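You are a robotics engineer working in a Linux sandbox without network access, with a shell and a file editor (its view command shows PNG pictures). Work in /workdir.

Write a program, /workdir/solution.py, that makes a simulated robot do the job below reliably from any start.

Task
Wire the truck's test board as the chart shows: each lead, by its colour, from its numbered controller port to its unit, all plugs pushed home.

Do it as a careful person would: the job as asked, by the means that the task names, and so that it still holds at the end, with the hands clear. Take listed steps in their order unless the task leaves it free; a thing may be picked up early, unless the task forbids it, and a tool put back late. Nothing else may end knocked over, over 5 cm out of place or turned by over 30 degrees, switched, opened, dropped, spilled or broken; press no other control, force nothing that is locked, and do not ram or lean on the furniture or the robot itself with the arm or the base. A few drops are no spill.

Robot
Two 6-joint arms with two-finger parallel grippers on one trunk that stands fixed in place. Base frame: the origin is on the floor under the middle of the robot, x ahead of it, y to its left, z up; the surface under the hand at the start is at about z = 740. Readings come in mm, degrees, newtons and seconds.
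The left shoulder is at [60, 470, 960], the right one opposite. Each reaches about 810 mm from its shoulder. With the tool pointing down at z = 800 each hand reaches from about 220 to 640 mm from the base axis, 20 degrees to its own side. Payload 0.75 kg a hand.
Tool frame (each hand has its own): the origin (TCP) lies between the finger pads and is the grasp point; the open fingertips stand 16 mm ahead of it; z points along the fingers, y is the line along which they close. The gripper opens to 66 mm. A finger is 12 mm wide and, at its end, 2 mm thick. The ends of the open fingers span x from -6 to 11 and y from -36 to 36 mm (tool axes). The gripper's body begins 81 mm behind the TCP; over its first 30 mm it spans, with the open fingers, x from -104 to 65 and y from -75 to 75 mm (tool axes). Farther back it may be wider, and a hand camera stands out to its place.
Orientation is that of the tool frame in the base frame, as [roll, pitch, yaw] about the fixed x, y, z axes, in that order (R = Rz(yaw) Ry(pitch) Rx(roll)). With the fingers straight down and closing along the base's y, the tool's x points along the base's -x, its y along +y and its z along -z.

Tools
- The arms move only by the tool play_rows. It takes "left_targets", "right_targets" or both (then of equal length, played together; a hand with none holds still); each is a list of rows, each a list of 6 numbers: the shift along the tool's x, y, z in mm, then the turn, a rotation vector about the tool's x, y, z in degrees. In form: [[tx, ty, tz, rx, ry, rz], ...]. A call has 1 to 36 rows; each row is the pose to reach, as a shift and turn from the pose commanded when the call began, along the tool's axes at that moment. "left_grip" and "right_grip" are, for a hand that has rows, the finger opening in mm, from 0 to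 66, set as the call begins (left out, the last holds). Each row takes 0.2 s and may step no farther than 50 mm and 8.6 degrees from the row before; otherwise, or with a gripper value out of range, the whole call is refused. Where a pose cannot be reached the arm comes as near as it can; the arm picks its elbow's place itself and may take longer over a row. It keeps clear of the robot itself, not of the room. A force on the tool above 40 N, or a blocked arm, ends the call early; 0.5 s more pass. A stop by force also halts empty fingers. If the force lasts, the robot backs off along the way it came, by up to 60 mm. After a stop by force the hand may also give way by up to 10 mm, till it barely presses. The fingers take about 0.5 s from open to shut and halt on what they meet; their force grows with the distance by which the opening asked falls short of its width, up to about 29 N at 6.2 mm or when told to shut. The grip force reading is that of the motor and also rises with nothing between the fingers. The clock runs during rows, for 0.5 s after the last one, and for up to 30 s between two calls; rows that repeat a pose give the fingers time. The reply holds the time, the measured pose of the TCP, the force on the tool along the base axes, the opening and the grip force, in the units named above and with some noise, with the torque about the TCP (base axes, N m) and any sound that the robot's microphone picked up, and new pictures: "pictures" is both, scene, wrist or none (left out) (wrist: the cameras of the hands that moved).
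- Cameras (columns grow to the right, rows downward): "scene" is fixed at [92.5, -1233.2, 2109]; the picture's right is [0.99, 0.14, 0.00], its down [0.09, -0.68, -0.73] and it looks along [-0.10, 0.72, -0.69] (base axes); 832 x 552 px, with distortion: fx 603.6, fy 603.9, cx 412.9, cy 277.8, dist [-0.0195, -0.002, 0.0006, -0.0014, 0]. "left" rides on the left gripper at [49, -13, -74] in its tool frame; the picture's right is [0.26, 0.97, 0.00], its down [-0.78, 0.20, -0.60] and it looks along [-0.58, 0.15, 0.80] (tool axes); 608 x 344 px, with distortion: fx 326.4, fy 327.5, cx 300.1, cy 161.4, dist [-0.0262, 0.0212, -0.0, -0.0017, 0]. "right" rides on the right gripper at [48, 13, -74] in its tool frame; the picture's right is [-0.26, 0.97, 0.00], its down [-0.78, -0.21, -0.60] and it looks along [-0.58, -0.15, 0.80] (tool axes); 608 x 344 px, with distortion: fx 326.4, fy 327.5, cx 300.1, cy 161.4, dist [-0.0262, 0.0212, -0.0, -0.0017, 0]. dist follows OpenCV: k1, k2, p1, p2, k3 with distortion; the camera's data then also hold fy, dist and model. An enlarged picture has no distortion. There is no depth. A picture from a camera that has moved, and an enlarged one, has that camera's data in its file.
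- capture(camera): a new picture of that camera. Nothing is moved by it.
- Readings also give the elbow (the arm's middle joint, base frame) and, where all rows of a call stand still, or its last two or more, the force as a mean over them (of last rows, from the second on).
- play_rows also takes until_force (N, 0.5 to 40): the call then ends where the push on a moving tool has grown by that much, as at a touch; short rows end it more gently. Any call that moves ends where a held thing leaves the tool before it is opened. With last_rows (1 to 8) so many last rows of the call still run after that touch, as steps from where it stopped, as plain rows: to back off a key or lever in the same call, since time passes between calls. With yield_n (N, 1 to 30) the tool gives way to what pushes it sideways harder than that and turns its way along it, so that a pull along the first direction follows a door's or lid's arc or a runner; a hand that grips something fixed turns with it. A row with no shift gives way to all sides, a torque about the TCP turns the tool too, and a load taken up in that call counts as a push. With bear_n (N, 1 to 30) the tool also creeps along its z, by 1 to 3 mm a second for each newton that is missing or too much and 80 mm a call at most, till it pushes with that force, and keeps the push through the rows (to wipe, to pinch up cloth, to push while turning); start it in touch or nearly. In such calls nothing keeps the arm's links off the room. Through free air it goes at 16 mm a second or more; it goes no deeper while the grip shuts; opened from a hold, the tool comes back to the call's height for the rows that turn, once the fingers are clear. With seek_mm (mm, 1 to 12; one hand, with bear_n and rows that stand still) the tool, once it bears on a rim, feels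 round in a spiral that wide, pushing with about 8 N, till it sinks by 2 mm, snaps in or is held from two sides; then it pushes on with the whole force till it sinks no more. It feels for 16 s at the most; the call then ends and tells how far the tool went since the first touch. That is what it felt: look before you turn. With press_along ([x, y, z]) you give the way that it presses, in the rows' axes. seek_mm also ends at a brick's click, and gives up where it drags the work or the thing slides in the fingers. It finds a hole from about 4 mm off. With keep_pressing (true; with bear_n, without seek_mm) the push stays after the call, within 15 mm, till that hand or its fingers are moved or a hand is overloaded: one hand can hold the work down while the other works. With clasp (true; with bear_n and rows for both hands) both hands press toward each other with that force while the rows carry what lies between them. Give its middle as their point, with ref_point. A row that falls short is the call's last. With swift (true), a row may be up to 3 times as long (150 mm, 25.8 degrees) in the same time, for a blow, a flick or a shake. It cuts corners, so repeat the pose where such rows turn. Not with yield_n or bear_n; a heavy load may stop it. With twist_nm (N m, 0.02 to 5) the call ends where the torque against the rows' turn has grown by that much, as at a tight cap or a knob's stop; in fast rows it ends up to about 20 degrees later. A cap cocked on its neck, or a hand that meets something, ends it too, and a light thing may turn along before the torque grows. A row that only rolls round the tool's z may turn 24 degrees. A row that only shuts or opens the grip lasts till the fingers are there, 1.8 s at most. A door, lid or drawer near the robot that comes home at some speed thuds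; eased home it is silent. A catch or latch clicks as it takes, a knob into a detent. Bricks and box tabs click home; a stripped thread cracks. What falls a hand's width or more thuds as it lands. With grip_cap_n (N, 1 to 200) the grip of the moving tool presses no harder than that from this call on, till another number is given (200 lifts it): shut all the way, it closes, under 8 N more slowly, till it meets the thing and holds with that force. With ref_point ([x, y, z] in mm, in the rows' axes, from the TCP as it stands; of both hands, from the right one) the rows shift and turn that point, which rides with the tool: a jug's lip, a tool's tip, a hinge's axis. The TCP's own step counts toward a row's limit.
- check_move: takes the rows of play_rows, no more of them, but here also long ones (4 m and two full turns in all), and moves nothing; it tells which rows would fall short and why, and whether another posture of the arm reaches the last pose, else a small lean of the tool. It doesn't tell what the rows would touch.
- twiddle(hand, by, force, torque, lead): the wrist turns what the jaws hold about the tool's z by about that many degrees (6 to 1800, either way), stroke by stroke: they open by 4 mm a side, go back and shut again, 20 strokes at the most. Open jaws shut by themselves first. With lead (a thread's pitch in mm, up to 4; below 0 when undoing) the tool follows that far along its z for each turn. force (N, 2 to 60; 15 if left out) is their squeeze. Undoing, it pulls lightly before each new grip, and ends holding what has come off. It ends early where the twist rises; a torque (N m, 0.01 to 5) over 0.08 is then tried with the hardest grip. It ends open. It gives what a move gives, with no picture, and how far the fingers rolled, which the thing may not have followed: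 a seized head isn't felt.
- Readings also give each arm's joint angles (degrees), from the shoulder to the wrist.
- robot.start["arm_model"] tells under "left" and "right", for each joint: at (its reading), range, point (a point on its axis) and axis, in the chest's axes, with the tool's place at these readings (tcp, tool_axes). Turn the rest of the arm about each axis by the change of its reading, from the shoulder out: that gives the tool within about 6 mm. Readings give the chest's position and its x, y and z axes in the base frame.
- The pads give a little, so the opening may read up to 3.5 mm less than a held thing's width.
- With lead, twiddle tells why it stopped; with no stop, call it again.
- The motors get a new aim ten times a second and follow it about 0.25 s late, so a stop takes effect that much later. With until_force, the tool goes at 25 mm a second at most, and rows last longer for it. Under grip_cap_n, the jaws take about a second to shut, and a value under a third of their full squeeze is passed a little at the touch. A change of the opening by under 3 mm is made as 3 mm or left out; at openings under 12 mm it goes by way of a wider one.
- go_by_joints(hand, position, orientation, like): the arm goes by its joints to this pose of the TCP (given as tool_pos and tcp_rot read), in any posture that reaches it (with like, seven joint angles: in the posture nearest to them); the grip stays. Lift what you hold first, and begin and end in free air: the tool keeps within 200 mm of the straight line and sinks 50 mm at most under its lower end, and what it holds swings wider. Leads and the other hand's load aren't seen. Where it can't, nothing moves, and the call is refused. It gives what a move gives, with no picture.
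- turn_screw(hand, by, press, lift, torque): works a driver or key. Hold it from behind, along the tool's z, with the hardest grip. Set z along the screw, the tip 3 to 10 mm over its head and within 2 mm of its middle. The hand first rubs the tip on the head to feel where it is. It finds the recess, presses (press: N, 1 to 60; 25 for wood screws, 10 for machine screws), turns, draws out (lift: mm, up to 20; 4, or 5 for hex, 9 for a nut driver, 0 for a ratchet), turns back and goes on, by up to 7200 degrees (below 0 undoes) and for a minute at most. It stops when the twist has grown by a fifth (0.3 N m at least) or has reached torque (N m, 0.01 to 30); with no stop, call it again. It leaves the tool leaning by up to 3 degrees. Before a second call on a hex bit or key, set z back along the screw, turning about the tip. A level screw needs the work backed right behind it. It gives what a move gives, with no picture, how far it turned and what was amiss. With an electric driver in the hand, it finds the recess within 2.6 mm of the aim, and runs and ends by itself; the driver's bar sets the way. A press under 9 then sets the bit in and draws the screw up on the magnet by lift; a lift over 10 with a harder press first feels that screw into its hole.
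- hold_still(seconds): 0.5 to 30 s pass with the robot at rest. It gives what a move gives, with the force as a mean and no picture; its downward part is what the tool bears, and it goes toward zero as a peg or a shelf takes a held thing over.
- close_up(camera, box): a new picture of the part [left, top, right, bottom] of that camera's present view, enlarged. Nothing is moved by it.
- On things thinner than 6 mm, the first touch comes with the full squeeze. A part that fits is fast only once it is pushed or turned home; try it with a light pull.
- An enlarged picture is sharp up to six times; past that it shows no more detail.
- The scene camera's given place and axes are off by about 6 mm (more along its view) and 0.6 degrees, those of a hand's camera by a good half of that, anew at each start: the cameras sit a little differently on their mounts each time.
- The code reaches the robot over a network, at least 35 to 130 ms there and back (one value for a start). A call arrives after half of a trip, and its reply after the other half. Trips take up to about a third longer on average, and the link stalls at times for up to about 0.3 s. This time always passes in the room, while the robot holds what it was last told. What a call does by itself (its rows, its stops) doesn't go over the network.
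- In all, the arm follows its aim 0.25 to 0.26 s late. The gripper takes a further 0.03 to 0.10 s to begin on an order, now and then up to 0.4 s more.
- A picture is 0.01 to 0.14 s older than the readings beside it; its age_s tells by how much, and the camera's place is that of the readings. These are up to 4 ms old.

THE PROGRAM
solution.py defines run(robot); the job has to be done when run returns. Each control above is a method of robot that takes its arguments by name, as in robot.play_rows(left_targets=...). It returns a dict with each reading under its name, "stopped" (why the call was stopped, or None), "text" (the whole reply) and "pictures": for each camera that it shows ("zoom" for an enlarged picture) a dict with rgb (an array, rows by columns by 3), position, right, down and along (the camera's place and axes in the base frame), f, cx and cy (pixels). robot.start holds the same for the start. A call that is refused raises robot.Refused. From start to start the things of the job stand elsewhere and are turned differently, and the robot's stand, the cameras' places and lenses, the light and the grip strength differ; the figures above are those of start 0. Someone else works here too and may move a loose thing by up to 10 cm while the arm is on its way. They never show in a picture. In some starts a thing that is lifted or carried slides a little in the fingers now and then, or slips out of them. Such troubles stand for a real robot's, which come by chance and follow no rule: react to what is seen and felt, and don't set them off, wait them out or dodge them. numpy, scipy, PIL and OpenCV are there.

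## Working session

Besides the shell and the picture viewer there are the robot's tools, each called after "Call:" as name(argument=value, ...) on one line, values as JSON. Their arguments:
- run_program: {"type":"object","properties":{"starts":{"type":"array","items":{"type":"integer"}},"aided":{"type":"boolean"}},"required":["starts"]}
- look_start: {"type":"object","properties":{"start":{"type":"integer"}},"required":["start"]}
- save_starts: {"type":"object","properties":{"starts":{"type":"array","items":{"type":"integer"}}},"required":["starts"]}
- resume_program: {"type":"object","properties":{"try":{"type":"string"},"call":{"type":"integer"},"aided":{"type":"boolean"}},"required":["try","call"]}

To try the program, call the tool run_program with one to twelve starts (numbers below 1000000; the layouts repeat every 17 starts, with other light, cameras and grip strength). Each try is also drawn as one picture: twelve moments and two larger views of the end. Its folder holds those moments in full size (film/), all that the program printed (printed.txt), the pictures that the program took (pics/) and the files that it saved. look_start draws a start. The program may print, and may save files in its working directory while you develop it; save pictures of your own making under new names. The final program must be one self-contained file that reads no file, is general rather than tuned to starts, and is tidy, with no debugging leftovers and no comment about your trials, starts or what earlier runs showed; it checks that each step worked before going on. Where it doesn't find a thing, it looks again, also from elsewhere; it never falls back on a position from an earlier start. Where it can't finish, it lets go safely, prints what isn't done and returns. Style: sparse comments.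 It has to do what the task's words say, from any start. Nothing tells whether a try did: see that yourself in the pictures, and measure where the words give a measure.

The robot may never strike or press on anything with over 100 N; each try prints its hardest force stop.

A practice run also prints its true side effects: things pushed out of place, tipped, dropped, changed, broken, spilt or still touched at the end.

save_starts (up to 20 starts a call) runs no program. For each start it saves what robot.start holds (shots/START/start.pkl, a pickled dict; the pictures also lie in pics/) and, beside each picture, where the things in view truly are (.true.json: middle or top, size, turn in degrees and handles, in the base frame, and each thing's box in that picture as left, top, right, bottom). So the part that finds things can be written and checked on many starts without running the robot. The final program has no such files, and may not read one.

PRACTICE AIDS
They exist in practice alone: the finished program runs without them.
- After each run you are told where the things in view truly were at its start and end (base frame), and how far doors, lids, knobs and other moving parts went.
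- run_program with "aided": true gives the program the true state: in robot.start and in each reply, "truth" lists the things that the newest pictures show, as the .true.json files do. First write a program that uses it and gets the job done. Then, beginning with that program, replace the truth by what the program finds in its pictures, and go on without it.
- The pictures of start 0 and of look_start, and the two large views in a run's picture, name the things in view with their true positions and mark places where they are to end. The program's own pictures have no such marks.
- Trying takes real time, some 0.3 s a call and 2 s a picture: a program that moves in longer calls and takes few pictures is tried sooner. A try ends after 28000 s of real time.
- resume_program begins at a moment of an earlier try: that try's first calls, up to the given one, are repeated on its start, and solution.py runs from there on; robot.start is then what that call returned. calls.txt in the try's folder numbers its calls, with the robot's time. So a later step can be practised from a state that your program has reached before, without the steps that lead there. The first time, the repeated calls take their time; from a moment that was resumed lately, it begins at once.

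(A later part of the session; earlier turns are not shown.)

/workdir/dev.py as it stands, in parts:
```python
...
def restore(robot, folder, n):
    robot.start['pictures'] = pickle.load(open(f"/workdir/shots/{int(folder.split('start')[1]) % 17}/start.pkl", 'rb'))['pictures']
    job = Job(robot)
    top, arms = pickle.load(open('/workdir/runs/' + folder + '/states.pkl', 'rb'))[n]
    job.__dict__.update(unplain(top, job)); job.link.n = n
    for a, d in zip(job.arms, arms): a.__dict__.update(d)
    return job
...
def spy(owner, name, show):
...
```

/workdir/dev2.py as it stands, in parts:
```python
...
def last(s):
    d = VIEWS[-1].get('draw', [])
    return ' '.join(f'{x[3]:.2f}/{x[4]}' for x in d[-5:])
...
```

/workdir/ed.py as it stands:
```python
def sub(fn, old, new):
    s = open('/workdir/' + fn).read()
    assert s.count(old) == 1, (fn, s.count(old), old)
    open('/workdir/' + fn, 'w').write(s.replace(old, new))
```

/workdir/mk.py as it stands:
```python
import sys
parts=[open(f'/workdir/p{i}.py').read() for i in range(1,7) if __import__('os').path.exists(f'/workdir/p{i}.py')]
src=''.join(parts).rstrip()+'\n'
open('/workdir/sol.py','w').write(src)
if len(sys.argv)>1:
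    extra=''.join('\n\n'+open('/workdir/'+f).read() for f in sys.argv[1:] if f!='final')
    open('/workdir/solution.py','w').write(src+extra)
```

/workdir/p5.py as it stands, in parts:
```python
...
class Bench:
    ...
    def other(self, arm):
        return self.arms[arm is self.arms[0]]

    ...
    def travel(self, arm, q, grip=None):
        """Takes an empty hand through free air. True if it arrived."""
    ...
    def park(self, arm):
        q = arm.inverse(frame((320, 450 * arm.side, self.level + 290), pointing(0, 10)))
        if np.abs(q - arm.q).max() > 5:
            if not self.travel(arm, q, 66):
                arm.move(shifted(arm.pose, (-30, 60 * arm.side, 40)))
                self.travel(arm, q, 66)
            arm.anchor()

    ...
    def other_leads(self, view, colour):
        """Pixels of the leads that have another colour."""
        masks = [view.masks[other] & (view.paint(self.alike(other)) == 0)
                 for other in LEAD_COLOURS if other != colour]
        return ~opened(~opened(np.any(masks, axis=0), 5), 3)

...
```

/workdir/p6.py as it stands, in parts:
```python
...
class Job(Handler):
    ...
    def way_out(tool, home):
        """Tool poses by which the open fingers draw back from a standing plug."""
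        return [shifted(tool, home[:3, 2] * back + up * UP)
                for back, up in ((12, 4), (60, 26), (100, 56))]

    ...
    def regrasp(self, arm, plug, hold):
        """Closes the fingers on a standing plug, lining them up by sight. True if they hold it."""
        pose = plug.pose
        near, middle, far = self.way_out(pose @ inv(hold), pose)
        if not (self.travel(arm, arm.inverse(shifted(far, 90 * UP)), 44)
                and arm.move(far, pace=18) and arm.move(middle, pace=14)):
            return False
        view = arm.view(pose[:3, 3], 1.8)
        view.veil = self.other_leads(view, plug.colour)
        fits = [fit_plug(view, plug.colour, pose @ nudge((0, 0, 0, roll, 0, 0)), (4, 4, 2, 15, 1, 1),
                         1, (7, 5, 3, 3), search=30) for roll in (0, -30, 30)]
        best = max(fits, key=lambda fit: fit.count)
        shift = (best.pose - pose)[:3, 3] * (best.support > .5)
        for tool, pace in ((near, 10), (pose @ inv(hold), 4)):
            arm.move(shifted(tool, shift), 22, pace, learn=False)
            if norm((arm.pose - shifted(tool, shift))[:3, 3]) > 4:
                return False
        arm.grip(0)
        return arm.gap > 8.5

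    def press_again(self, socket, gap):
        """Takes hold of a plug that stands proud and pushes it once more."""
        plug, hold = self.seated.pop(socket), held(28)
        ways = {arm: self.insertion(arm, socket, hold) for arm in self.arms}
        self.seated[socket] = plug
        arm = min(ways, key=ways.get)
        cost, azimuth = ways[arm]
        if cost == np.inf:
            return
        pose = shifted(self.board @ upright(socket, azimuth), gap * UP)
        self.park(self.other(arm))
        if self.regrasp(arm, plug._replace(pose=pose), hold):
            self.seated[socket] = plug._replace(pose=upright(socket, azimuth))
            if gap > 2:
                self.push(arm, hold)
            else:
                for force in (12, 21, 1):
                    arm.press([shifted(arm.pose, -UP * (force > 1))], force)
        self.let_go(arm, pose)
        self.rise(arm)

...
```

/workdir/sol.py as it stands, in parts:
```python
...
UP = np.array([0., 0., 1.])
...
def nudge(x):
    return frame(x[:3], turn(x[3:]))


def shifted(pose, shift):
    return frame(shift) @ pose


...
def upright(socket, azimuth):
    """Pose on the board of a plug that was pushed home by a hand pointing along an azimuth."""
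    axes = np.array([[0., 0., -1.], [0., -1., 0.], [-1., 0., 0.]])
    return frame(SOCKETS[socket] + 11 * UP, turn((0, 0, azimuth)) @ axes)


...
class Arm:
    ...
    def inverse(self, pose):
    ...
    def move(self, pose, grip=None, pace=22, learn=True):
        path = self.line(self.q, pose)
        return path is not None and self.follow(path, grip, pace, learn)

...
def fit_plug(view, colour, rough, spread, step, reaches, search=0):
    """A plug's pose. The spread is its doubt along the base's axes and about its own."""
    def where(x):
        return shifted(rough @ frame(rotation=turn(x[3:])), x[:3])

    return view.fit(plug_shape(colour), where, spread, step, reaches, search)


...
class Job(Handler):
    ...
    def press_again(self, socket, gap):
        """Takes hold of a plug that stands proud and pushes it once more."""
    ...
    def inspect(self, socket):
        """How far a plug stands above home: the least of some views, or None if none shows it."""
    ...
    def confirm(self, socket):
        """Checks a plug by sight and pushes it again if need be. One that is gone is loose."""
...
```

```bash
cd /workdir && sed -n 280,316p p6.py && cat p3.py
```

```text
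                grasped, grip = arm.pose, None
                if arm.gap > 1.5:
                    arm.lift(15)
                    grip = inv(grasped) @ plug.pose
                    if socket is not None:
                        expected = hold @ frame((0, 0, tool[2, 3] - grasped[2, 3]))
                        grip = self.in_hand(arm, plug.colour, expected)
                        grip = grip if self.well_held(arm, grip, hold, socket) else None
                    if grip is not None and not (crowded and self.pinches(arm, plug.colour, grip)):
                        return grip
                    arm.move(grasped, pace=8, learn=False)
                arm.grip(OPEN)
                if grip is None:
                    break
                arm.lift(8)
        self.rise(arm)
        return None

    def carry(self, arm, pose):
        """Lifts a held plug and swings it to a tool pose. True if it arrived."""
        def room(path):
            spheres = np.vstack([arm.spheres(q, 12) for q in path[1:]])
            height = (spheres[:, 2] - spheres[:, 3]).min() - self.level
            return min(self.board_room(spheres), height - 8, 12)

        arm.lift(self.level + 95 - arm.pose[2, 3], pace=22)
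        paths = [arm.swing(arm.q, arm.inverse(pose), rise) for rise in (15, 45, 80, 120)]
        path = max(paths, key=room)
        return room(path) > 5 and arm.follow(path, pace=18)

    def lay_down(self, arm, spots, hold):
        """Puts a held plug on the first of some places that the hand gets to, and lets go."""
        self.park(self.other(arm))
        for spot in spots:
            tool = self.grasp_pose(arm, Plug(None, spot, 1), hold)
            if arm.gap > 1.5 and tool is not None and self.carry(arm, shifted(tool, 60 * UP)):
                arm.move(shifted(tool, 3 * UP), pace=12, learn=False)
# ---------------------------------------------------------------- the arms

UPPER_ARM, FOREARM, HAND, ELBOW_BEND = 305.85, 300., 199.7, 11.23
LIMITS = np.array([(-175, 175), (-104, 70), (2, 178), (-175, 175), (10, 126), (-175, 175)], float)
TOOL_AXES = np.array([[0., 0., 1.], [0., 1., 0.], [-1., 0., 0.]])
STIFFNESS = np.array([2, 3.7, 5, 2, 2.5, .4])  # N m per degree


class Link:
    """The robot, with its latest readings."""

    def __init__(self, robot):
        self.robot, self.readings = robot, robot.start

    def call(self, tool, **arguments):
        try:
            reply = getattr(self.robot, tool)(**arguments)
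        except self.robot.Refused as refusal:
            return {'stopped': 'refused', 'text': str(refusal)}
        if 'left_tool_pos' in reply:
            self.readings = reply
        return reply


class Arm:
    """One arm. Joint angles q are true ones: the motors' readings plus calibrated offsets."""

    def __init__(self, link, name):
        self.link, self.name, self.side = link, name, 1 if name == 'left' else -1
        self.shoulder = np.array([60., 470. * self.side, 960.])
        axes = np.column_stack([(.2562 * self.side, .9666, 0), (-.7758, .2057 * self.side, -.5965),
                                (-.5766, .1528 * self.side, .8026)])
        eye = (48.65, -13 * self.side, -73.3 + .6 * self.side)
        self.given_mount = frame(eye, turn(turn_of(axes)))
        self.mount, self.offsets = self.given_mount, np.zeros(6)
        self.lag = np.array([[.15, 0, .7, .22, .15, .18], [-.16, -.35, -.03, -.12, -.25, -.18]])
        self.command = self.q

    def chain(self, q):
        """Elbow, wrist and tool pose."""
        base = turn((0, 0, -self.side * q[0]))
        elbow = self.shoulder + base @ turn((0, q[1] + ELBOW_BEND, 0))[:, 2] * UPPER_ARM
        forearm = base @ turn((0, q[1] + q[2] - 90, 0))
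        wrist = elbow + forearm[:, 0] * FOREARM
        axes = (forearm @ turn((-self.side * q[3], 0, 0)) @ turn((0, q[4], 0))
                @ turn((-self.side * q[5], 0, 0)) @ TOOL_AXES)
        return elbow, wrist, frame(wrist + axes[:, 2] * HAND, axes)

    def forward(self, q):
        return self.chain(q)[2]

    def inverse(self, pose):
        wrist = pose[:3, 3] - pose[:3, 2] * HAND - self.shoulder
        span = np.clip(norm(wrist), 50, UPPER_ARM + FOREARM - .1)

        def corner(a, b, opposite):
            return np.degrees(np.arccos((a * a + b * b - opposite ** 2) / (2 * a * b)))

        lift = heading((wrist[2], norm(wrist[:2]))) - corner(UPPER_ARM, span, FOREARM)
        bend = 180 - corner(UPPER_ARM, FOREARM, span)
        forearm = turn((0, 0, heading(wrist))) @ turn((0, lift + bend - 90, 0))
        m = forearm.T @ pose[:3, :3] @ TOOL_AXES.T
        return np.array([-self.side * heading(wrist), lift - ELBOW_BEND, bend + ELBOW_BEND,
                         -self.side * heading((-m[2, 0], m[1, 0])),
                         heading((m[0, 0], norm(m[1:, 0]))),
                         -self.side * heading((m[0, 2], m[0, 1]))])

    def strain(self, q):
        """A cost that grows toward the joints' limits and toward a stretched arm."""
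        read = q - self.offsets
        room = np.minimum(read - LIMITS[:, 0], LIMITS[:, 1] - read)
        room[2] = min(room[2], (q[2] - ELBOW_BEND - 18) / 2)
        if room.min() < 1.5:
            return np.inf
        return 3 * np.sum(np.maximum(0, 1 - room / 16) ** 2) + 6 * (room.min() < 4)

    def spheres(self, q, gap):
        """Rows of x, y, z and radius that cover the arm; those of the fingers have no radius."""
        elbow, wrist, pose = self.chain(q)
        tips = np.vstack([finger(side, gap, (16, 9, 2, -6, -14, -22, -32, -43, -54, -68))
                          for side in (1, -1)])
        body = np.array([(55, -13 * self.side, -81, 16), (-90, 0, -112, 33), (-50, 0, -135, 22),
                         *((0, y, -95, 25) for y in range(-60, 61, 20)),
                         *((0, 0, z, 35) for z in (-130, -165, -200))], float)
        links = np.vstack([np.linspace(wrist, elbow, 7)[1:],
                           np.linspace(elbow, self.shoulder, 6)[1:]])
        return np.vstack([np.c_[place(pose, tips), np.zeros(len(tips))],
                          np.c_[place(pose, body[:, :3]), body[:, 3]],
                          np.c_[links, np.full(len(links), 38)]])

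    def lags(self, q):
        """Where each joint comes to rest beyond its command, after moving down or up its range."""
        reach = norm((place(self.forward(q), (0, 0, -150)) - self.shoulder)[:2]) / 1000
        return self.lag + np.outer((5.7, 1.3), np.eye(6)[1]) * reach

    def at_ease(self):
        """The command under which the arm stays where it is without pressing."""
        return self.q - self.offsets - self.lags(self.q).mean(0)

    def reading(self, name):
        return self.link.readings[f'{self.name}_{name}']

    @property
    def q(self):
        roll, pitch, yaw = self.reading('tcp_rot')
        axes = turn((0, 0, yaw)) @ turn((0, pitch, 0)) @ turn((roll, 0, 0))
        fine = self.inverse(frame(self.reading('tool_pos'), axes))
        rough = np.delete(self.reading('joint angles'), 2)
        return (fine if np.abs(fine - rough).max() < .5 else rough) + self.offsets

    @property
    def pose(self):
        return self.forward(self.q)

    @property
    def gap(self):
        return self.reading('finger_gap')

    @property
    def holding(self):
        """Whether the fingers stand as they do on a plug's body."""
        return 8.5 < self.gap < 13.5

    def fingers(self):
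        return [place(self.pose, finger(side, self.gap)) for side in (1, -1)]

    def view(self, target=None, zoom=1):
        """A picture from the hand's camera; with a zoom, of the part around a target."""
        if zoom > 1:
            whole = self.link.robot.start['pictures'][self.name]
            size = np.array(whole['rgb'].shape[1::-1])
            local = place(inv(self.pose @ self.mount), target)
            middle = local[:2] / local[2] * whole['f'] + (whole['cx'], whole['cy'])
            corner = np.clip(middle - size / zoom / 2, 0, size - size / zoom)
            box = np.r_[corner, corner + size / zoom].tolist()
            view = View(self.link.call('close_up', camera=self.name, box=box)['pictures']['zoom'])
        else:
            view = View(self.link.call('capture', camera=self.name)['pictures'][self.name])
        view.tool, view.gap = self.pose, self.gap
        given = self.forward(self.q - self.offsets) @ self.given_mount
        view.pose = view.tool @ self.mount @ inv(given) @ view.pose
        view.blockers = self.fingers()
        return view

    def aimed(self, target, azimuth, tilt, distance):
        """Joint angles at which the camera looks at a target."""
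        axes = pointing(azimuth, tilt)
        return self.inverse(frame(target - axes @ place(self.mount, (0, 0, distance)), axes))

    def line(self, start, pose):
        """Joint angles along a straight line of the tool, or None where it can't be followed."""
        first = self.forward(start)
        step = difference(first, pose)
        count = 1 + int(max(norm(step[:3]) / 8, norm(step[3:]) / 3))
        path = np.array([start] + [self.inverse(first @ nudge(step * (i + 1) / count))
                                   for i in range(count)])
        jumps = np.abs(np.diff(path, axis=0)).max() > 30
        return None if jumps or self.strain(path[-1]) == np.inf else path

    def swing(self, start, end, rise=0):
        """A path on which the wrist turns evenly while the tool keeps near a straight line."""
        a, b = self.forward(start)[:3, 3], self.forward(end)[:3, 3]
        path = np.linspace(start, end, 17)
        for q, t in zip(path[1:-1], np.linspace(0, 1, 17)[1:-1]):
            goal = a + (b - a) * t + UP * rise * min(1, 1.5 * np.sin(np.pi * t))
            q[:3] += estimate(lambda x: self.forward(q + np.r_[x, 0, 0, 0])[:3, 3] - goal,
                              [.5] * 3, rounds=2, outlier=1e4)[0]
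        return path

    def play(self, commands, grip=None):
        """Plays commanded joint angles as rows. Gives the last reply."""
        for first in range(0, len(commands), 36):
            origin = self.forward(self.command)
            batch = commands[first:first + 36]
            rows = [difference(origin, self.forward(c)).tolist() for c in batch]
            grips = {} if grip is None else {f'{self.name}_grip': grip}
            reply = self.link.call('play_rows', **{f'{self.name}_targets': rows}, **grips)
            self.command = batch[-1]
            if self.fell_short(reply):
                self.command = self.at_ease()
                self.anchor()
                break
        return reply

    @staticmethod
    def fell_short(reply):
        return bool(reply['stopped']) or 'out of reach' in reply['text']

    def follow(self, path, grip=None, pace=22, learn=True):
        """Follows a path of joint angles, leading each joint by its lag. True if it arrived."""
        poses = [self.forward(q) for q in path]
        steps = np.array([difference(a, b) for a, b in zip(poses, poses[1:])])
        rows = np.max([norm(steps[:, :3], axis=1) / pace, norm(steps[:, 3:], axis=1) / 5,
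                       np.abs(np.diff(path, axis=0)).max(1) / 7], axis=0)
        effort = np.r_[0, np.cumsum(rows + 1e-6)]
        marks = np.linspace(0, effort[-1], int(effort[-1]) + 2)
        marks = np.insert(marks, -1, marks[-1] - marks[1] / 4)
        path = np.column_stack([np.interp(marks, effort, joint) for joint in np.transpose(path)])
        lag, commands = path[0] - self.offsets - self.command, []
        moving = np.ptp(path, axis=0) > (.04, .04, .04, .2, .2, .4)
        for before, q in zip(path, path[1:]):
            wanted = np.where(q > before, *self.lags(q)[::-1])
            turning = moving & (np.abs(q - before) > .002)
            lag = np.where(turning, np.clip(wanted, lag - 1.4, lag + 1.4), lag)
            commands.append(q - self.offsets - lag)
        reply = self.play(commands + commands[-1:], grip)
        error = self.q - path[-1]
        if learn and not self.fell_short(reply):
            for joint in np.flatnonzero((lag == wanted) & (np.abs(error) < 1)):
                rising = int(path[-1, joint] > path[-2, joint])
                self.lag[rising, joint] += error[joint] * (.5 if joint < 3 else .2)
        return not reply['stopped'] and np.abs(error).max() < 5

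    def move(self, pose, grip=None, pace=22, learn=True):
        path = self.line(self.q, pose)
        return path is not None and self.follow(path, grip, pace, learn)

    def lift(self, height, pace=8):
        goal = shifted(self.pose, height * UP)
        for _ in range(2):
            if self.pose[2, 3] < goal[2, 3] - 3:
                self.move(goal, pace=pace)

    def grip(self, gap):
        return self.play([self.command] * 4, gap)

    def press(self, poses, force):
        """Goes through some poses with a downward push, led by each joint's give under it."""
        q, height = self.q, self.pose[2, 3]
        lever = np.array([self.forward(q + d)[2, 3] - height for d in np.eye(6)]) / np.radians(1000)
        lag = np.where(lever < 0, *self.lags(q)[::-1])
        lag = np.where(np.abs(lever) > .03, lag, q - self.offsets - self.command)
        give = lever * force / STIFFNESS
        commands = [self.inverse(pose) - self.offsets - lag - give for pose in poses]
        commands = np.clip(commands, LIMITS[:, 0] + .3, LIMITS[:, 1] - .3)
        onset = np.linspace(self.command, commands[0], 4)[1:-1]
        return self.play([*onset, *commands, *commands[-1:] * 2])

    def relax(self):
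        self.play(np.linspace(self.command, self.at_ease(), 4)[1:])

    def anchor(self):
        """Commands the present place outright, so that later rows start from a known pose."""
        command = self.at_ease()
        pose = self.forward(command)
        angles = [heading((pose[2, 2], pose[2, 1])), -np.degrees(np.arcsin(pose[2, 0])),
                  heading(pose[:2, 0])]
        reply = self.link.call('go_by_joints', hand=self.name, position=pose[:3, 3].tolist(),
                               orientation=[float(a) for a in angles],
                               like=np.insert(command, 2, 0).tolist())
        if reply['stopped'] != 'refused':
            self.command = command
```

```bash
cd /workdir && cat dev.py dev2.py an.sh lg.sh; ls runs | tail -30; tail -70 runs/033_start71/calls.txt | cut -c1-170
```

```text
import pickle, time, traceback, os
np.set_printoptions(precision=2, suppress=True, linewidth=170)
LOG = open('log.txt', 'w')
VIEWS = []
def log(*a):
    print(*a, file=LOG, flush=True)
_view = Arm.view
def view_(self, *a, **k):
    v = _view(self, *a, **k)
    v.n = len(VIEWS)
    VIEWS.append(dict(arm=self.name, rgb=v.rgb, f=v.f, centre=v.centre, pose=v.pose, tool=v.tool, blockers=v.blockers, q=self.q, offsets=self.offsets, mount=self.mount, gap=self.gap, truth=self.link.truth, call=self.link.n, board=BENCH[0].board, seated={k:tuple(p) for k,p in BENCH[0].seated.items()}))
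    return v
Arm.view = view_
BENCH = [None]
_fit = View.fit
def fit_(self, solids, where, sigma, step, *a, **k):
    f = _fit(self, solids, where, sigma, step, *a, **k)
    if solids[0].colour != 'moved': VIEWS[self.n].setdefault('draw', []).append(([tuple(s) for s in solids], VIEWS[self.n]['pose'] @ inv(self.pose) @ f.pose, step, f.support, f.count, f.x))
    return f
View.fit = fit_
STATES = {}
def plain(x):
    if isinstance(x, Arm): return ('ARM', x.name)
    if isinstance(x, tuple) and hasattr(x, '_fields'): return ('NT', type(x).__name__, [plain(y) for y in x])
    if isinstance(x, (list, tuple)): return type(x)(plain(y) for y in x)
    if isinstance(x, dict): return {k: plain(y) for k, y in x.items()}
    return x
def unplain(x, job):
    if isinstance(x, tuple) and x and isinstance(x[0], str) and x[0] == 'ARM': return job.arms[x[1] == 'right']
    if isinstance(x, tuple) and x and isinstance(x[0], str) and x[0] == 'NT': return globals()[x[1]](*[unplain(y, job) for y in x[2]])
    if isinstance(x, (list, tuple)): return type(x)(unplain(y, job) for y in x)
    if isinstance(x, dict): return {k: unplain(y, job) for k, y in x.items()}
    return x
def snapshot():
    b = BENCH[0]
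    return (plain({k: v for k, v in b.__dict__.items() if k not in ('link', 'arms')}), [dict(offsets=a.offsets, mount=a.mount, lag=a.lag.copy(), command=a.command) for a in b.arms])
def restore(robot, folder, n):
    robot.start['pictures'] = pickle.load(open(f"/workdir/shots/{int(folder.split('start')[1]) % 17}/start.pkl", 'rb'))['pictures']
    job = Job(robot)
    top, arms = pickle.load(open('/workdir/runs/' + folder + '/states.pkl', 'rb'))[n]
    job.__dict__.update(unplain(top, job)); job.link.n = n
    for a, d in zip(job.arms, arms): a.__dict__.update(d)
    return job
_call = Link.call
Link.n = 0; Link.truth = None
def call_(self, tool, **k):
    STATES[self.n] = snapshot()
    self.n += 1
    r = _call(self, tool, **k)
    if r.get('stopped') == 'refused': log('REFUSED', self.n, tool, r['text'])
    if r.get('truth'): self.truth = r['truth']
    if r.get('stopped'): log('STOPPED', self.n, r['stopped'])
    for l in r.get('text', '').split('\n'):
        if 'heard' in l: log('  call', self.n, l)
        if 'out of reach' in l: log('SHORT', self.n, l)
    return r
Link.call = call_
def spy(owner, name, show):
    f = owner[name] if isinstance(owner, dict) else getattr(owner, name)
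    def g(*a, **k):
        r = f(*a, **k)
        s = show(r, *a, **k)
        if s is not None: log(f'[{BENCH[0].link.n} v{len(VIEWS)-1}]', name, *s)
        return r
    if isinstance(owner, dict): owner[name] = g
    else: setattr(owner, name, g)
def fs(f): return ('none',) if f is None else (f.x, round(f.support, 2), f.count)
def ps(p): return f'{p.colour}({p.pose[0,3]:.0f},{p.pose[1,3]:.0f},{p.pose[2,3]:.0f} {heading(p.pose[:,0]):.0f} s{p.score:.2f})'
G = globals()
spy(G, 'fit_fingers', lambda r, *a: fs(r))
spy(G, 'find_board', lambda r, *a, **k: fs(r))
spy(G, 'find_plugs', lambda r, *a, **k: [ps(p) for p in r] or None)
spy(G, 'read_chart', lambda r, *a, **k: [r])
spy(Bench, 'adjust', lambda r, s, *a: [round(r, 2), s.board[:3, 3], round(heading(s.board[:, 0]), 1)])
spy(Bench, 'calibrate', lambda r, s: [r] + [x for a in s.arms for x in (a.offsets, difference(a.given_mount, a.mount))])
spy(Bench, 'face', lambda r, s, arm, *a, **k: None if r else ['FAILED', arm.name, *a])
spy(Bench, 'survey', lambda r, s, *w: [ps(p) for p in s.loose] + [s.crossings])
_init = Bench.__init__
def init_(self, robot):
    BENCH[0] = self; _init(self, robot)
Bench.__init__ = init_
def dump():
    for v in VIEWS: v['rgb'] = cv2.imencode('.png', v['rgb'], [cv2.IMWRITE_PNG_COMPRESSION, 1])[1]
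    pickle.dump(VIEWS, open('views.pkl', 'wb')); pickle.dump(STATES, open('states.pkl', 'wb'))
_adjust = Bench.adjust
def adjust_(self, sightings, fingers):
    pickle.dump(([(s.arm.name, s.read, s.camera, s.whiten) for s in sightings], {a.name: (f.x, f.covariance) for a, f in fingers.items()}), open('sight.pkl', 'wb'))
    return _adjust(self, sightings, fingers)
Bench.adjust = adjust_
def gs(g): return ['none'] if g is None else [g[:3, 3], 'slant', round(heading(g[::2, 0]), 1)]
def true_plug(s, colour, near):
    T = [t for t in (s.link.truth or []) if t['name'] == colour + ' plug']
    if not T: return ''
    t = min(T, key=lambda t: norm(np.array(t['centre']) - near)); return f"true {t['centre']} tilt {t['tilt']}"
def last(s):
    d = VIEWS[-1].get('draw', [])
    return ' '.join(f'{x[3]:.2f}/{x[4]}' for x in d[-5:])
def sspy(name, show):
    spy(Job, name, show); setattr(Job, name, staticmethod(getattr(Job, name)))
spy(Job, 'plan', lambda r, s: [f'{m.cost:.1f} {m.arm.name[0]} {ps(m.plug)} {m.style} ->{m.socket if m.spot is None else (m.spot[:2, 3].round(), round(heading(m.spot[:, 0])))};' for m in r[:1]] + [len(r)])
spy(Job, 'close_look', lambda r, s, a, p: [r and ps(r), last(s), true_plug(s, p.colour, p.pose[:3, 3])])
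spy(Job, 'in_hand', lambda r, s, a, c, e: gs(r) + ['gap', a.gap, last(s)])
spy(Job, 'take', lambda r, *a: [r is not None])
sspy('withdraw', lambda r, *a: [r])
spy(Job, 'carry', lambda r, s, a, p: [r, a.q.round(), a.gap])
spy(Job, 'watch', lambda r, s, a, *k: [r, s.other(a).q.round()])
spy(Job, 'sight_plug', lambda r, s, a, c, g, k, *h, **kw: ['none', last(s)] if r is None else ['d', (a.pose @ r - a.pose @ g)[:3, 3].round(1), round(difference(g, r)[4], 1), 'tip', (place(inv(s.board) @ a.pose @ r, (21, 0, 0)) - SOCKETS[k]).round(1), last(s), true_plug(s, c, a.pose[:3, 3])])
spy(Job, 'seat_gap', lambda r, s, a, p, k, *b: [r and round(r, 1), last(s), true_plug(s, p.colour, place(s.board, SOCKETS[k]))])
spy(Job, 'lay_down', lambda r, *a: [])
spy(Job, 'plug_in', lambda r, *a: [r is not None])
spy(Job, 'pinches', lambda r, *a: [r])
spy(Job, 'inspect', lambda r, s, k: [k, r])
spy(Job, 'press_again', lambda r, s, *a: a)
sspy('touch_down', lambda r, a, p: [round(r, 1)])
sspy('enters', lambda r, a, p: [r, (a.pose - p)[:3, 3].round(1)])
FORCE = [0]
sspy('push', lambda r, *a: [r, FORCE[0]])
def pr(r, a, p, f):
    FORCE[0] = f if f > 1 else FORCE[0]; return [f, 'err', (a.pose - p[-1])[:3, 3], 'F', r.get(a.name + '_mean force'), a.gap]
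spy(Arm, 'press', pr)
spy(Arm, 'move', lambda r, a, p, *k, **kw: [r, a.name[0], p[:3, 3].round(), 'err', (a.pose - p)[:3, 3].round(1)])
spy(Arm, 'grip', lambda r, a, g: [g, a.gap, a.reading('grasp_force')])
_run = run
T0 = time.time()
def run(robot):
    try:
        _run(robot)
    except Exception:
        traceback.print_exc(file=LOG); print('crash')
    finally:
        dump(); LOG.flush()
        print(len(BENCH[0].seated), 'seated', f'{time.time() - T0:.0f}s cpu {time.process_time():.0f}s')
#!/bin/bash
# anomalies of a batch: an.sh NNN
for d in runs/$1_start*; do
echo "== $d moves $(grep -c ' plan ' $d/log.txt) snaps $(grep -c 'heard: snap' $d/log.txt) misses $(grep -c 'enters False' $d/log.txt) push $(grep ' push ' $d/log.txt | awk '{printf "%s%s ", substr($4,1,1), $5}') gaps $(grep ' inspect ' $d/log.txt | awk '{printf "%.1f ", $5}')"
grep -E "take False|SHORT|plug_in False|STOP|REFUSED|FAILED|Error|carry False|in_hand none|pinches True|press_again|close_look None|sight_plug none|seat_gap None|array|heard: [^s]|calibrate False|read_chart None" $d/log.txt | cut -c1-${W:-110}
done
#!/bin/bash
# brief log: lg.sh RUN [extra regex]
d=$(ls -d runs/$1* | head -1)
grep -E "plan|take|enter|push|seat_gap|lay_down|resting|STOP|REFUSED|FAILED|heard|Error|calibrate|carry False|watch False|in_hand none|inspect|press_home${2:+|$2}" $d/log.txt | cut -c1-${W:-150}
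029_start45
029_start46
029_start47
029_start48
030_start46
031_start49
031_start50
031_start51
031_start52
031_start53
031_start54
031_start55
031_start56
031_start57
031_start58
031_start63
031_start64
032_start56
033_start59
033_start60
033_start61
033_start62
033_start65
033_start66
033_start67
033_start71
033_start72
033_start73
033_start80
033_start90
586 1151.0 s play_rows
587 1152.6 s play_rows
588 1154.5 s play_rows
589 1156.1 s play_rows
590 1158.0 s play_rows
591 1159.7 s play_rows
592 1159.8 s close_up
593 1164.4 s play_rows
594 1165.3 s go_by_joints
595 1167.2 s play_rows
596 1173.5 s play_rows
597 1173.7 s close_up
598 1175.8 s play_rows
599 1175.9 s close_up
600 1177.8 s play_rows
601 1178.0 s close_up
602 1179.7 s play_rows
603 1179.8 s close_up
604 1184.1 s play_rows
605 1185.0 s go_by_joints
606 1188.3 s play_rows
607 1188.4 s close_up
608 1190.1 s play_rows
609 1190.3 s close_up
610 1194.4 s play_rows
611 1194.6 s close_up
612 1199.1 s play_rows
613 1200.0 s go_by_joints
614 1206.4 s play_rows
615 1208.5 s play_rows
616 1210.3 s play_rows
617 1212.6 s play_rows
618 1214.4 s play_rows
619 1216.1 s play_rows
620 1217.7 s play_rows
621 1219.4 s play_rows
622 1221.2 s play_rows
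623 1222.9 s play_rows
624 1224.7 s play_rows
625 1231.2 s play_rows
626 1232.1 s go_by_joints
627 1235.4 s play_rows
628 1235.5 s close_up
629 1239.7 s play_rows
630 1239.8 s close_up
631 1244.3 s play_rows
632 1245.2 s go_by_joints
633 1251.7 s play_rows
634 1253.9 s play_rows
635 1255.8 s play_rows
636 1258.2 s play_rows
637 1260.0 s play_rows
638 1262.0 s play_rows
639 1263.7 s play_rows
640 1265.4 s play_rows
641 1267.2 s play_rows
642 1268.9 s play_rows
643 1270.8 s play_rows
644 1277.3 s play_rows
645 1278.1 s go_by_joints
646 1281.4 s play_rows
647 1281.6 s close_up
648 1285.7 s play_rows
649 1285.9 s close_up
650 1290.5 s play_rows
651 1290.7 s close_up
652 1292.8 s play_rows
653 1293.0 s close_up
654 1296.5 s play_rows
655 1297.3 s go_by_joints
```

```bash
cd /workdir && python - <<'E'
from ed import sub
sub('p6.py','''        near, middle, far = self.way_out(pose @ inv(hold), pose)
        if not (self.travel(arm, arm.inverse(shifted(far, 90 * UP)), 44)
                and arm.move(far, pace=18) and arm.move(middle, pace=14)):
            return False
        view = arm.view(pose[:3, 3], 1.8)
        view.veil = self.other_leads(view, plug.colour)
        fits = [fit_plug(view, plug.colour, pose @ nudge((0, 0, 0, roll, 0, 0)), (4, 4, 2, 15, 1, 1),
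                         1, (7, 5, 3, 3), search=30) for roll in (0, -30, 30)]
''','''        near, middle, far = self.way_out(pose @ inv(hold), pose)
        if not (arm.move(far, pace=18) and arm.move(middle, pace=14)):
            return False
        view = arm.view(pose[:3, 3], 1.8)
        view.veil = self.other_leads(view, plug.colour)
        guesses = [pose @ nudge((0, 0, 0, roll, 0, 0)) for roll in (0, -30, 30)]
        fits = [fit_plug(view, plug.colour, guess, (4, 4, 2, 15, 1, 1), 1, (7, 5, 3, 3), search=30)
                for guess in guesses]
''')
sub('p6.py','''        if cost == np.inf:
            return
        pose = shifted(self.board @ upright(socket, azimuth), gap * UP)
        self.park(self.other(arm))
        if self.regrasp''','''        pose = shifted(self.board @ upright(socket, azimuth), gap * UP)
        above = shifted(self.way_out(pose @ inv(hold), pose)[-1], 90 * UP)
        self.park(self.other(arm))
        if cost == np.inf or not self.travel(arm, arm.inverse(above), 44):
            return
        if self.regrasp''')
E
grep -n "inspect\|press_again\|STOP\|SHORT" runs/033_start71/log.txt | cut -c1-150 | tail -30; cat p5.py
```

```text
377:SHORT 350 right hand out of reach, approached as far as the arm can: row 1 (row 1: joint 2 at its end (1 is at the shoulder); short by 7.0 mm and 
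390:[366 v101] inspect 1 0.7550473831776117
652:[597 v144] inspect purple -0.2572751403519078
654:[599 v145] inspect red -0.12590287499574515
656:[601 v146] inspect 4 0.20328490903182228
658:[603 v147] inspect 3 -0.16695080649276406
660:[607 v148] inspect 2 0.21677902015289874
663:[611 v150] inspect 1 1.3125268635180873
674:[624 v150] press_again 1 1.3125268635180873
677:[630 v152] inspect 1 1.5654350206333447
688:[643 v152] press_again 1 1.5654350206333447
691:[649 v154] inspect 1 1.5176832509174574
693:[651 v155] inspect green -0.018624302060402442
695:[653 v156] inspect blue -0.23675666232952608
# ---------------------------------------------------------------- the bench: what stands where

Sighting = namedtuple('Sighting', 'arm read camera whiten')
STAND = ((-200, -600, 0), (178, 600, 860))
# For the left hand: y of the target on the board, the hand's azimuth and tilt, and the distance.
BOARD_LOOKS = ((40, -70, 10, 330), (110, -90, -25, 330), (60, -10, 30, 280), (150, 0, 0, 280),
               (110, 90, -25, 330))


def whitening(covariance, floor):
    return np.linalg.cholesky(inv(covariance + np.diag(np.square(floor)))).T


def stand_room(spheres):
    """Distance of some spheres from the robot's stand."""
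    return (box_distance(spheres[:, :3], [STAND]) - spheres[:, 3]).min()


def apart(plug, other):
    return norm((plug.pose - other.pose)[:3, 3])


def coincide(plug, other):
    return plug.colour == other.colour and apart(plug, other) < 15


class Bench:
    """Keeps the places of the board and the plugs, and moves the hands about to look at them."""

    def __init__(self, robot):
        self.link = Link(robot)
        self.arms = [Arm(self.link, 'left'), Arm(self.link, 'right')]
        self.board, self.level = None, 740.
        self.seated = {}  # socket: Plug, its pose in the board frame
        self.loose, self.missed, self.cables, self.crossings = [], [], {}, []

    def other(self, arm):
        return self.arms[arm is self.arms[0]]

    def boxes(self):
        """What stands on and behind the board, in its frame."""
        plugs = [bounds(place(plug.pose, np.vstack([BODY, BOOT]))) for plug in self.seated.values()]
        return SUPPORTS + plugs + [BACK_ROW, CHART_ROOM]

    def arm_room(self, arm, spheres):
        """Distance of an arm's spheres from the other arm and from the trunk."""
        other = self.other(arm)
        theirs = other.spheres(other.q, other.gap)
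        gaps = norm(spheres[:, None, :3] - theirs[:, :3], axis=2) - spheres[:, 3:] - theirs[:, 3]
        return min(gaps.min(), (norm(spheres[:, :2], axis=1) - spheres[:, 3]).min() - 110)

    def board_room(self, spheres):
        local = place(inv(self.board), spheres[:, :3])
        return (box_distance(local, self.boxes()) - spheres[:, 3]).min()

    def air_room(self, arm, q):
        """How far an arm keeps from the space that the leads, the chart and the other arm need."""
        spheres = arm.spheres(q, arm.gap)
        room = min((spheres[:, 2] - spheres[:, 3]).min() - self.level - 130,
                   self.arm_room(arm, spheres) - 35)
        if self.board is not None:
            arches = ((-120, -260, 0), (60, 260, 170 if self.seated else 90))
            local = place(inv(self.board), spheres[:, :3])
            room = min(room, (box_distance(local, [arches, CHART_ROOM]) - spheres[:, 3]).min())
        return room

    def travel(self, arm, q, grip=None):
        """Takes an empty hand through free air. True if it arrived."""
        least = min(0, self.air_room(arm, arm.q), self.air_room(arm, q)) - 5
        for rise in (None, 0, 60, 120):
            path = np.linspace(arm.q, q, 17) if rise is None else arm.swing(arm.q, q, rise)
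            if all(self.air_room(arm, at) > least and arm.strain(at) < np.inf for at in path[1:]):
                return arm.follow(path, grip, pace=28)
        return False

    def park(self, arm):
        q = arm.inverse(frame((320, 450 * arm.side, self.level + 290), pointing(0, 10)))
        if np.abs(q - arm.q).max() > 5:
            if not self.travel(arm, q, 66):
                arm.move(shifted(arm.pose, (-30, 60 * arm.side, 40)))
                self.travel(arm, q, 66)
            arm.anchor()

    def face(self, arm, target, azimuth, tilt, distance, cost=lambda q: 0):
        """Turns the camera to a target, from as near the wished direction as the arm can."""
        options = []
        for a, t, d in itertools.product((0, -1, 1, -2, 2), (0, -1, 1, 2, 3), (0, -1, 1, 2, 3)):
            q = arm.aimed(target, azimuth + 15 * a, tilt + 10 * t, distance + 50 * d)
            if arm.strain(q) < np.inf:
                options.append(((abs(a) + abs(t) + abs(d)) / 2 + arm.strain(q) + cost(q), q))
        options.sort(key=lambda option: option[0])
        clear = (q for _, q in options if self.air_room(arm, q) > 0)
        return any(self.travel(arm, q, 66) for q in itertools.islice(clear, 8))

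    def on_board(self, *point):
        return place(self.board, point)

    def free_sockets(self):
        return [socket for socket in SOCKETS if socket not in self.seated]

    def calibrate(self):
        """Finds the board, and from its pictures the joints' offsets and the cameras' mounts."""
        self.board, sightings, fingers = None, [], {}
        pairs = {arm: [] for arm in self.arms}

        def sight(arm):
            view, read = arm.view(), arm.q - arm.offsets
            arm.grip(34)
            pairs[arm].append((view, arm.view()))
            fit = fit_fingers(pairs[arm], arm.given_mount)
            if fit.count > 90:
                fingers[arm] = fit
            known = any(sighting.arm is arm for sighting in sightings)
            fit = find_board(view, self.level, self.board if known else None, self.free_sockets())
            if fit:
                sightings.append(Sighting(arm, read, inv(fit.pose) @ view.pose,
                                          whitening(4 * fit.covariance, [.6] * 3 + [.12] * 3)))
                self.adjust(sightings, fingers)
            return fit

        for arm in self.arms:
            self.park(self.other(arm))
            s = arm.side
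            for x, y in ((520, 0), (520, 200 * s), (380, 0), (520, -200 * s), (640, 100 * s)):
                if self.face(arm, (x, y, self.level), -60 * s, 10, 470) and sight(arm):
                    break
            if self.board is None:
                continue
            for y, azimuth, tilt, distance in BOARD_LOOKS:
                if self.face(arm, self.on_board(-30, y * s, 30), azimuth * s, tilt, distance):
                    sight(arm)
        if any(sum(sighting.arm is arm for sighting in sightings) < 3 for arm in self.arms):
            return False
        return len(fingers) == 2 and self.adjust(sightings, fingers) < 3

    def adjust(self, sightings, fingers):
        """Fits both arms and the board to all sightings. Gives the worst sighting's misfit."""
        first = sightings[0]
        seen = first.arm.forward(first.read) @ first.arm.given_mount @ inv(first.camera)
        rough = flat(seen[0, 3], seen[1, 3], 740, heading(seen[:, 0]))

        def residuals(x):
            board, own = rough @ flat(*x[24:]), dict(zip(self.arms, x[:24].reshape(2, 12)))
            misses = [whiten @ difference(board @ camera, arm.forward(read + own[arm][:6])
                                          @ arm.given_mount @ nudge(own[arm][6:]))
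                      for arm, read, camera, whiten in sightings]
            misses += [whitening(4 * fit.covariance, [.1] * 3 + [.02] * 3) @ (own[arm][6:] - fit.x)
                       for arm, fit in fingers.items()]
            return np.concatenate(misses)

        sigma = [1.5, 1.5, 1.5, 3, 3, 4, 3, 3, 6, .4, .4, .4] * 2 + [100, 100, 2, 20]
        x, _ = estimate(residuals, sigma, rounds=3, outlier=1e4)
        x, _ = estimate(residuals, sigma, x, rounds=3, outlier=3)
        for arm, own in zip(self.arms, x[:24].reshape(2, 12)):
            arm.offsets, arm.mount = own[:6], arm.given_mount @ nudge(own[6:])
        self.board = rough @ flat(*x[24:])
        self.level = self.board[2, 3]
        return np.sqrt(np.mean(residuals(x).reshape(-1, 6) ** 2, axis=1)).max()

    def read_chart(self):
        """The wiring on which two pictures of the chart agree."""
        readings = []
        for distance, y in itertools.product((520, 440), (-70, 0, -140, -210, 70, -280, 140)):
            for arm in reversed(self.arms):
                self.park(self.other(arm))
                if self.face(arm, self.on_board(230, y, 150), -15 * arm.side, 35, distance):
                    wiring = read_chart(arm.view(), self.board)
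                    if wiring and wiring in readings:
                        return wiring
                    readings.append(wiring)
        return None

    def track_board(self, view):
        """Finds the board in a picture and takes over its place if it has moved."""
        fit = find_board(view, self.level, self.board, self.free_sockets())
        if fit and fit.count > 90:
            near = place(inv(self.board), view.on_level(view.centre, self.level + 30))
            near = np.clip(near, (-50, -220, 30), (0, 220, 30))
            if norm((place(fit.pose, near) - place(self.board, near))[:2]) > 6:
                self.board = shifted(levelled(fit.pose), (self.level - fit.pose[2, 3]) * UP)
        return fit

    def hidden(self):
        return [place(self.board, block(*box)) for box in self.boxes()]

    def perched(self, plug):
        return plug.pose[2, 3] > self.level + 12

    def cramped(self, plug):
        return self.perched(plug) or cramped(plug.pose[:3, 3], self.board)

    def alike(self, colour):
        """Shapes around the things on the board that have a lead's colour."""
        boxes = [bounds(solid.points, 3) for solid in BOARD if solid.colour == colour]
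        boxes += [bounds(place(plug.pose, BODY), 4)
                  for plug in self.seated.values() if plug.colour == colour]
        boxes += [BACK_ROW] * (colour in ('red', 'orange'))
        return [place(self.board, block(*box)) for box in boxes]

    def plugs_in(self, view, colour):
        return find_plugs(view, colour, self.board, self.alike(colour))

    def other_leads(self, view, colour):
        """Pixels of the leads that have another colour."""
        masks = [view.masks[other] & (view.paint(self.alike(other)) == 0)
                 for other in LEAD_COLOURS if other != colour]
        return ~opened(~opened(np.any(masks, axis=0), 5), 3)

    def table_looks(self):
        """Rounds of looks for the left hand: x and y of the target, azimuth, tilt and distance."""
        back = self.board[0, 3]
        middle = (back + 180) / 2
        return [[(middle, 40, -90, -15, 380), (middle, 230, 90, -25, 400)],
                [(middle + 130, 280, 90, -25, 380), (middle - 60, 140, -90, -25, 300)],
                [(back - 90, 40, 0, -10, 300), (back - 90, 190, 0, -10, 300),
                 (back, 120, -45, -15, 330)],
                [(middle + 60, 120, 0, -10, 300), (middle, 450, 90, -20, 380)]]

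    def survey(self, wanted, side=1):
        """Looks for loose plugs, first from one side, till it has so many of each colour."""
        found, self.crossings = [], []
        self.cables = {colour: np.zeros((0, 3)) for colour in LEAD_COLOURS}
        piled = sum(count > 0 for count in wanted.values()) > 1
        rounds = self.table_looks()
        for looks, arm in itertools.product(rounds, self.arms[::side]):
            self.park(self.other(arm))
            for look in looks:
                (x, y, azimuth, tilt, distance), s = look, arm.side
                if not self.face(arm, (x, y * s, self.level), azimuth * s, tilt, distance):
                    continue
                views = [arm.view()]
                self.track_board(views[0])
                for along in (150, 50, -50) if piled and look == rounds[0][0] else ():
                    views.append(arm.view((x, along * s, self.level), 2.5))
                    self.crossings += find_crossings(views[-1], self.hidden())
                for view, colour in itertools.product(views, filter(self.lacks, LEAD_COLOURS)):
                    found += self.plugs_in(view, colour)
                    points = cable_points(view, colour, self.level, self.hidden())
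                    self.cables[colour] = np.vstack([self.cables[colour], points])
                self.loose = self.likeliest(found)
                if all(sum(plug.colour == colour for plug in self.loose) >= count
                       for colour, count in wanted.items()) and (not piled or s != side):
                    return

    def lacks(self, colour):
        """How many of a lead's plugs are still loose."""
        return 2 - sum(plug.colour == colour for plug in self.seated.values())

    def likeliest(self, found):
        """Of the plugs seen, the best ones that the leads can account for."""
        fixed = [plug._replace(pose=self.board @ plug.pose) for plug in self.seated.values()]
        loose = []
        for plug in sorted(found, key=lambda plug: -plug.score):
            spans = [apart(plug, other) for other in fixed + loose if other.colour == plug.colour]
            if (len(spans) < 2 and all(20 < span < LEAD_LENGTH for span in spans)
                    and sum(coincide(plug, other) for other in self.missed) < 3):
                loose.append(plug._replace(pose=levelled(plug.pose)))
        return loose
```

```bash
cd /workdir && cat > e8.py <<'E'
def _run(robot):
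    job = restore(robot, '033_start71', 607)
    print('confirm', job.confirm(1))
    for s in (2, 'blue', 4, 'purple', 'green'):
        job.press_again(s, 1.0)
        print(s, job.inspect(s))
    for arm in job.arms: job.park(arm)
E
python - <<'E'
import re
s=open('/workdir/dev2.py').read()
if 'regrasp' not in s:
    s=s.replace("spy(Job, 'press_again'","spy(Job, 'regrasp', lambda r, s, a, *k: [r, a.name, a.gap, last(s)])\nspy(Job, 'press_again'")
    open('/workdir/dev2.py','w').write(s)
E
python mk.py dev.py dev2.py e8.py && awk 'length>100' sol.py; python -c "import sol"
```

```text
(no output)
```

Call:
resume_program(try="033_start71", call=607)

```text
start 71: the program ran to its end; ended at 1443 s after 154 calls; force stops 0; side effects: none; picture: runs/034_start71/film.png
truly, at the start (base frame, mm): orange lead middle [343.0, 144.0, 743.0]; orange plug middle [333.0, 316.0, 746.0], turned -77.0 degrees; orange plug middle [352.0, -29.0, 746.0], turned -106.0 degrees; yellow lead middle [325.0, -37.0, 743.0]; yellow plug middle [299.0, 134.0, 746.0], turned -72.0 degrees; yellow plug middle [349.0, -208.0, 746.0], turned -101.0 degrees; red lead middle [408.0, 74.0, 743.0]; red plug middle [371.0, 241.0, 746.0], turned -38.0 degrees; red plug middle [450.0, -93.0, 746.0], turned -80.0 degrees; blue lead middle [419.0, -77.0, 743.0]; blue plug middle [452.0, 92.0, 746.0], turned -83.0 degrees; blue plug middle [384.0, -246.0, 746.0], turned -111.0 degrees; printed battery cover middle [430.0, 360.0, 749.0], turned -85.0 degrees; test board middle [555.0, 52.0, 768.0], turned -89.0 degrees; spares box right front ear middle [375.0, 437.0, 741.0], turned to -0.0 degrees (shut 90.0, open 0.0); spares box right side middle [464.0, 437.0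, 741.0], turned to -0.0 degrees (shut 90.0, open 0.0)
truly, at the end (base frame, mm): orange lead middle [542.0, 157.0, 849.0]; orange plug middle [524.0, 266.0, 784.0], turned 0.0 degrees; orange plug middle [537.0, 33.0, 786.0], turned 167.0 degrees; yellow lead middle [524.0, 170.0, 871.0]; yellow plug middle [525.0, 181.0, 785.0], turned -12.0 degrees; yellow plug middle [536.0, 105.0, 788.0], turned -141.0 degrees; red lead middle [545.0, 11.0, 817.0]; red plug middle [528.0, -79.0, 785.0], turned 52.0 degrees; red plug middle [537.0, -3.0, 786.0], turned 167.0 degrees; blue lead middle [512.0, -36.0, 832.0]; blue plug middle [529.0, -164.0, 785.0], turned 104.0 degrees; blue plug middle [536.0, 69.0, 787.0], turned -153.0 degrees; spares box right front ear middle [375.0, 437.0, 741.0], turned to -0.0 degrees (shut 90.0, open 0.0); spares box inner wall middle [316.0, 550.0, 741.0], turned to -0.0 degrees (shut 90.0, open 0.0); spares box wall top middle [345.0, 550.0, 741.0], turned to -0.0 degrees (shut 90.0, open 0.0); spares box front wall middle [375.0, 550.0, 741.0], turned to -0.0 degrees (shut 90.0, open 0.0)
truly, parts that move: spares box right front ear turns from 90 (shut) to 0 (open) degrees: -0 at the start, -0 to -0 on the way, -0 at the end; spares box right side turns from 90 (shut) to 0 (open) degrees: -0 at the start, -0 to -0 on the way, -0 at the end; spares box inner wall turns from 90 (shut) to 0 (open) degrees: -0 at the start, -0 to -0 on the way, -0 at the end; spares box wall top turns from 90 (shut) to 0 (open) degrees: -0 at the start, -0 to -0 on the way, -0 at the end; spares box front wall turns from 90 (shut) to 0 (open) degrees: -0 at the start, -0 to -0 on the way, -0 at the end; spares box right lid wing turns from 90 (shut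) to 0 (open) degrees: 0 at the start, 0 to 0 on the way, 0 at the end
confirm False
2 0.13886163134202434
blue 0.014786299243041867
4 0.2150222093123375
purple 0.7008730817025253
green -0.03940937672484779
8 seated 1428s cpu 7s
```

```bash
cd /workdir && cut -c1-190 runs/034_start71/log.txt | head -70
```

```text
[609 v0] seat_gap 1.3 0.78/205 0.94/101 0.94/100 0.94/100 0.92/98 
[611 v1] seat_gap 1.2 0.74/137 0.93/97 0.95/100 0.92/96 0.94/98 
[611 v1] inspect 1 1.1724442808279036
[613 v1] move True l [429. 132. 855.] err [ 1.1  0.5 -0.2]
[614 v1] move True l [468. 124. 825.] err [-1.  -0.6 -0.9]
[616 v2] move True l [518. 115. 801.] err [-0.2 -1.4 -0.5]
[617 v2] move True l [530. 113. 797.] err [-0.8 -0.6 -1.2]
[618 v2] grip 0 15.5 30.7
[618 v2] regrasp True left 15.5 0.97/98 0.97/97 0.98/98
REFUSED 619 play_rows row 4 steps farther than a row can; nothing moved
STOPPED 619 refused
[620 v2] press 12 err [-0.   0.   1.1] F None 15.5
REFUSED 621 play_rows row 4 steps farther than a row can; nothing moved
STOPPED 621 refused
[622 v2] press 21 err [-0.   0.1  1. ] F None 15.5
REFUSED 623 play_rows row 4 steps farther than a row can; nothing moved
STOPPED 623 refused
[624 v2] press 1 err [ 0. -0.  0.] F None 15.5
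[625 v2] grip 22 22.4 0.0
[626 v2] move True l [518. 115. 800.] err [-0.2 -0.5 -1. ]
[627 v2] move True l [471. 124. 822.] err [ 0.1 -0.4 -0.7]
[628 v2] move True l [431. 131. 852.] err [-0.2  0.7 -0.4]
[629 v2] move True l [431. 132. 930.] err [-0.1  0.1  0.5]
[629 v2] press_again 1 1.1724442808279036
[631 v3] seat_gap 1.7 0.77/206 0.80/86 0.82/86 0.83/87 0.82/87 
[633 v4] seat_gap 1.4 0.74/137 0.76/78 0.77/79 0.75/78 0.59/61 
[633 v4] inspect 1 1.4395706466484626
[635 v4] move True l [429. 132. 855.] err [-0.8 -2.4  1.5]
[636 v4] move True l [468. 124. 825.] err [-0.4  0.8 -0.6]
[638 v5] move True l [519. 115. 801.] err [0.1 0.8 0. ]
[639 v5] move True l [531. 113. 797.] err [ 0.6  1.1 -0.5]
[640 v5] grip 0 15.5 31.8
[640 v5] regrasp True left 15.5 0.95/98 0.98/100 0.96/100
REFUSED 641 play_rows row 4 steps farther than a row can; nothing moved
STOPPED 641 refused
[642 v5] press 12 err [ 0.  -0.   1.1] F None 15.5
REFUSED 643 play_rows row 4 steps farther than a row can; nothing moved
STOPPED 643 refused
[644 v5] press 21 err [-0.1 -0.1  1. ] F None 15.5
REFUSED 645 play_rows row 4 steps farther than a row can; nothing moved
STOPPED 645 refused
[646 v5] press 1 err [-0.  0. -0.] F None 15.5
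[647 v5] grip 22 22.4 0.0
[648 v5] move True l [519. 115. 801.] err [-0.5  0.1 -0.9]
[649 v5] move True l [472. 124. 823.] err [ 0.8  0.7 -0.7]
[650 v5] move True l [433. 132. 853.] err [-0.   1.1 -0.8]
[651 v5] move True l [433. 133. 930.] err [-0.7 -0.4 -0.4]
[651 v5] press_again 1 1.4395706466484626
[653 v6] seat_gap 1.1 0.79/212 0.81/87 0.81/84 0.79/84 0.38/40 
[655 v7] seat_gap 1.4 0.76/141 0.76/78 0.79/81 0.76/80 0.77/80 
[655 v7] inspect 1 1.101047217152427
[657 v7] move True l [429.  96. 855.] err [ 0.9 -0.7  0. ]
[658 v7] move True l [469.  88. 825.] err [ 0.2  0.3 -1.2]
[660 v8] move True l [519.  79. 800.] err [ 0.6  0.5 -0.1]
[661 v8] move True l [531.  77. 796.] err [ 0.   1.9 -1.1]
[662 v8] grip 0 15.5 30.7
[662 v8] regrasp True left 15.5 0.96/96 0.97/98 0.94/97
REFUSED 663 play_rows row 4 steps farther than a row can; nothing moved
STOPPED 663 refused
[664 v8] press 12 err [-0.  0.  1.] F None 15.5
REFUSED 665 play_rows row 4 steps farther than a row can; nothing moved
STOPPED 665 refused
[666 v8] press 21 err [-0.1  0.   1. ] F None 15.5
REFUSED 667 play_rows row 4 steps farther than a row can; nothing moved
STOPPED 667 refused
[668 v8] press 1 err [ 0. -0.  0.] F None 15.5
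[669 v8] grip 22 22.4 0.1
[670 v8] move True l [519.  80. 800.] err [-0.6  0.4 -1.5]
[671 v8] move True l [472.  89. 822.] err [-0.4 -0.7 -1.3]
[672 v8] move True l [432.  96. 852.] err [ 0.5 -0.6 -1.1]
```

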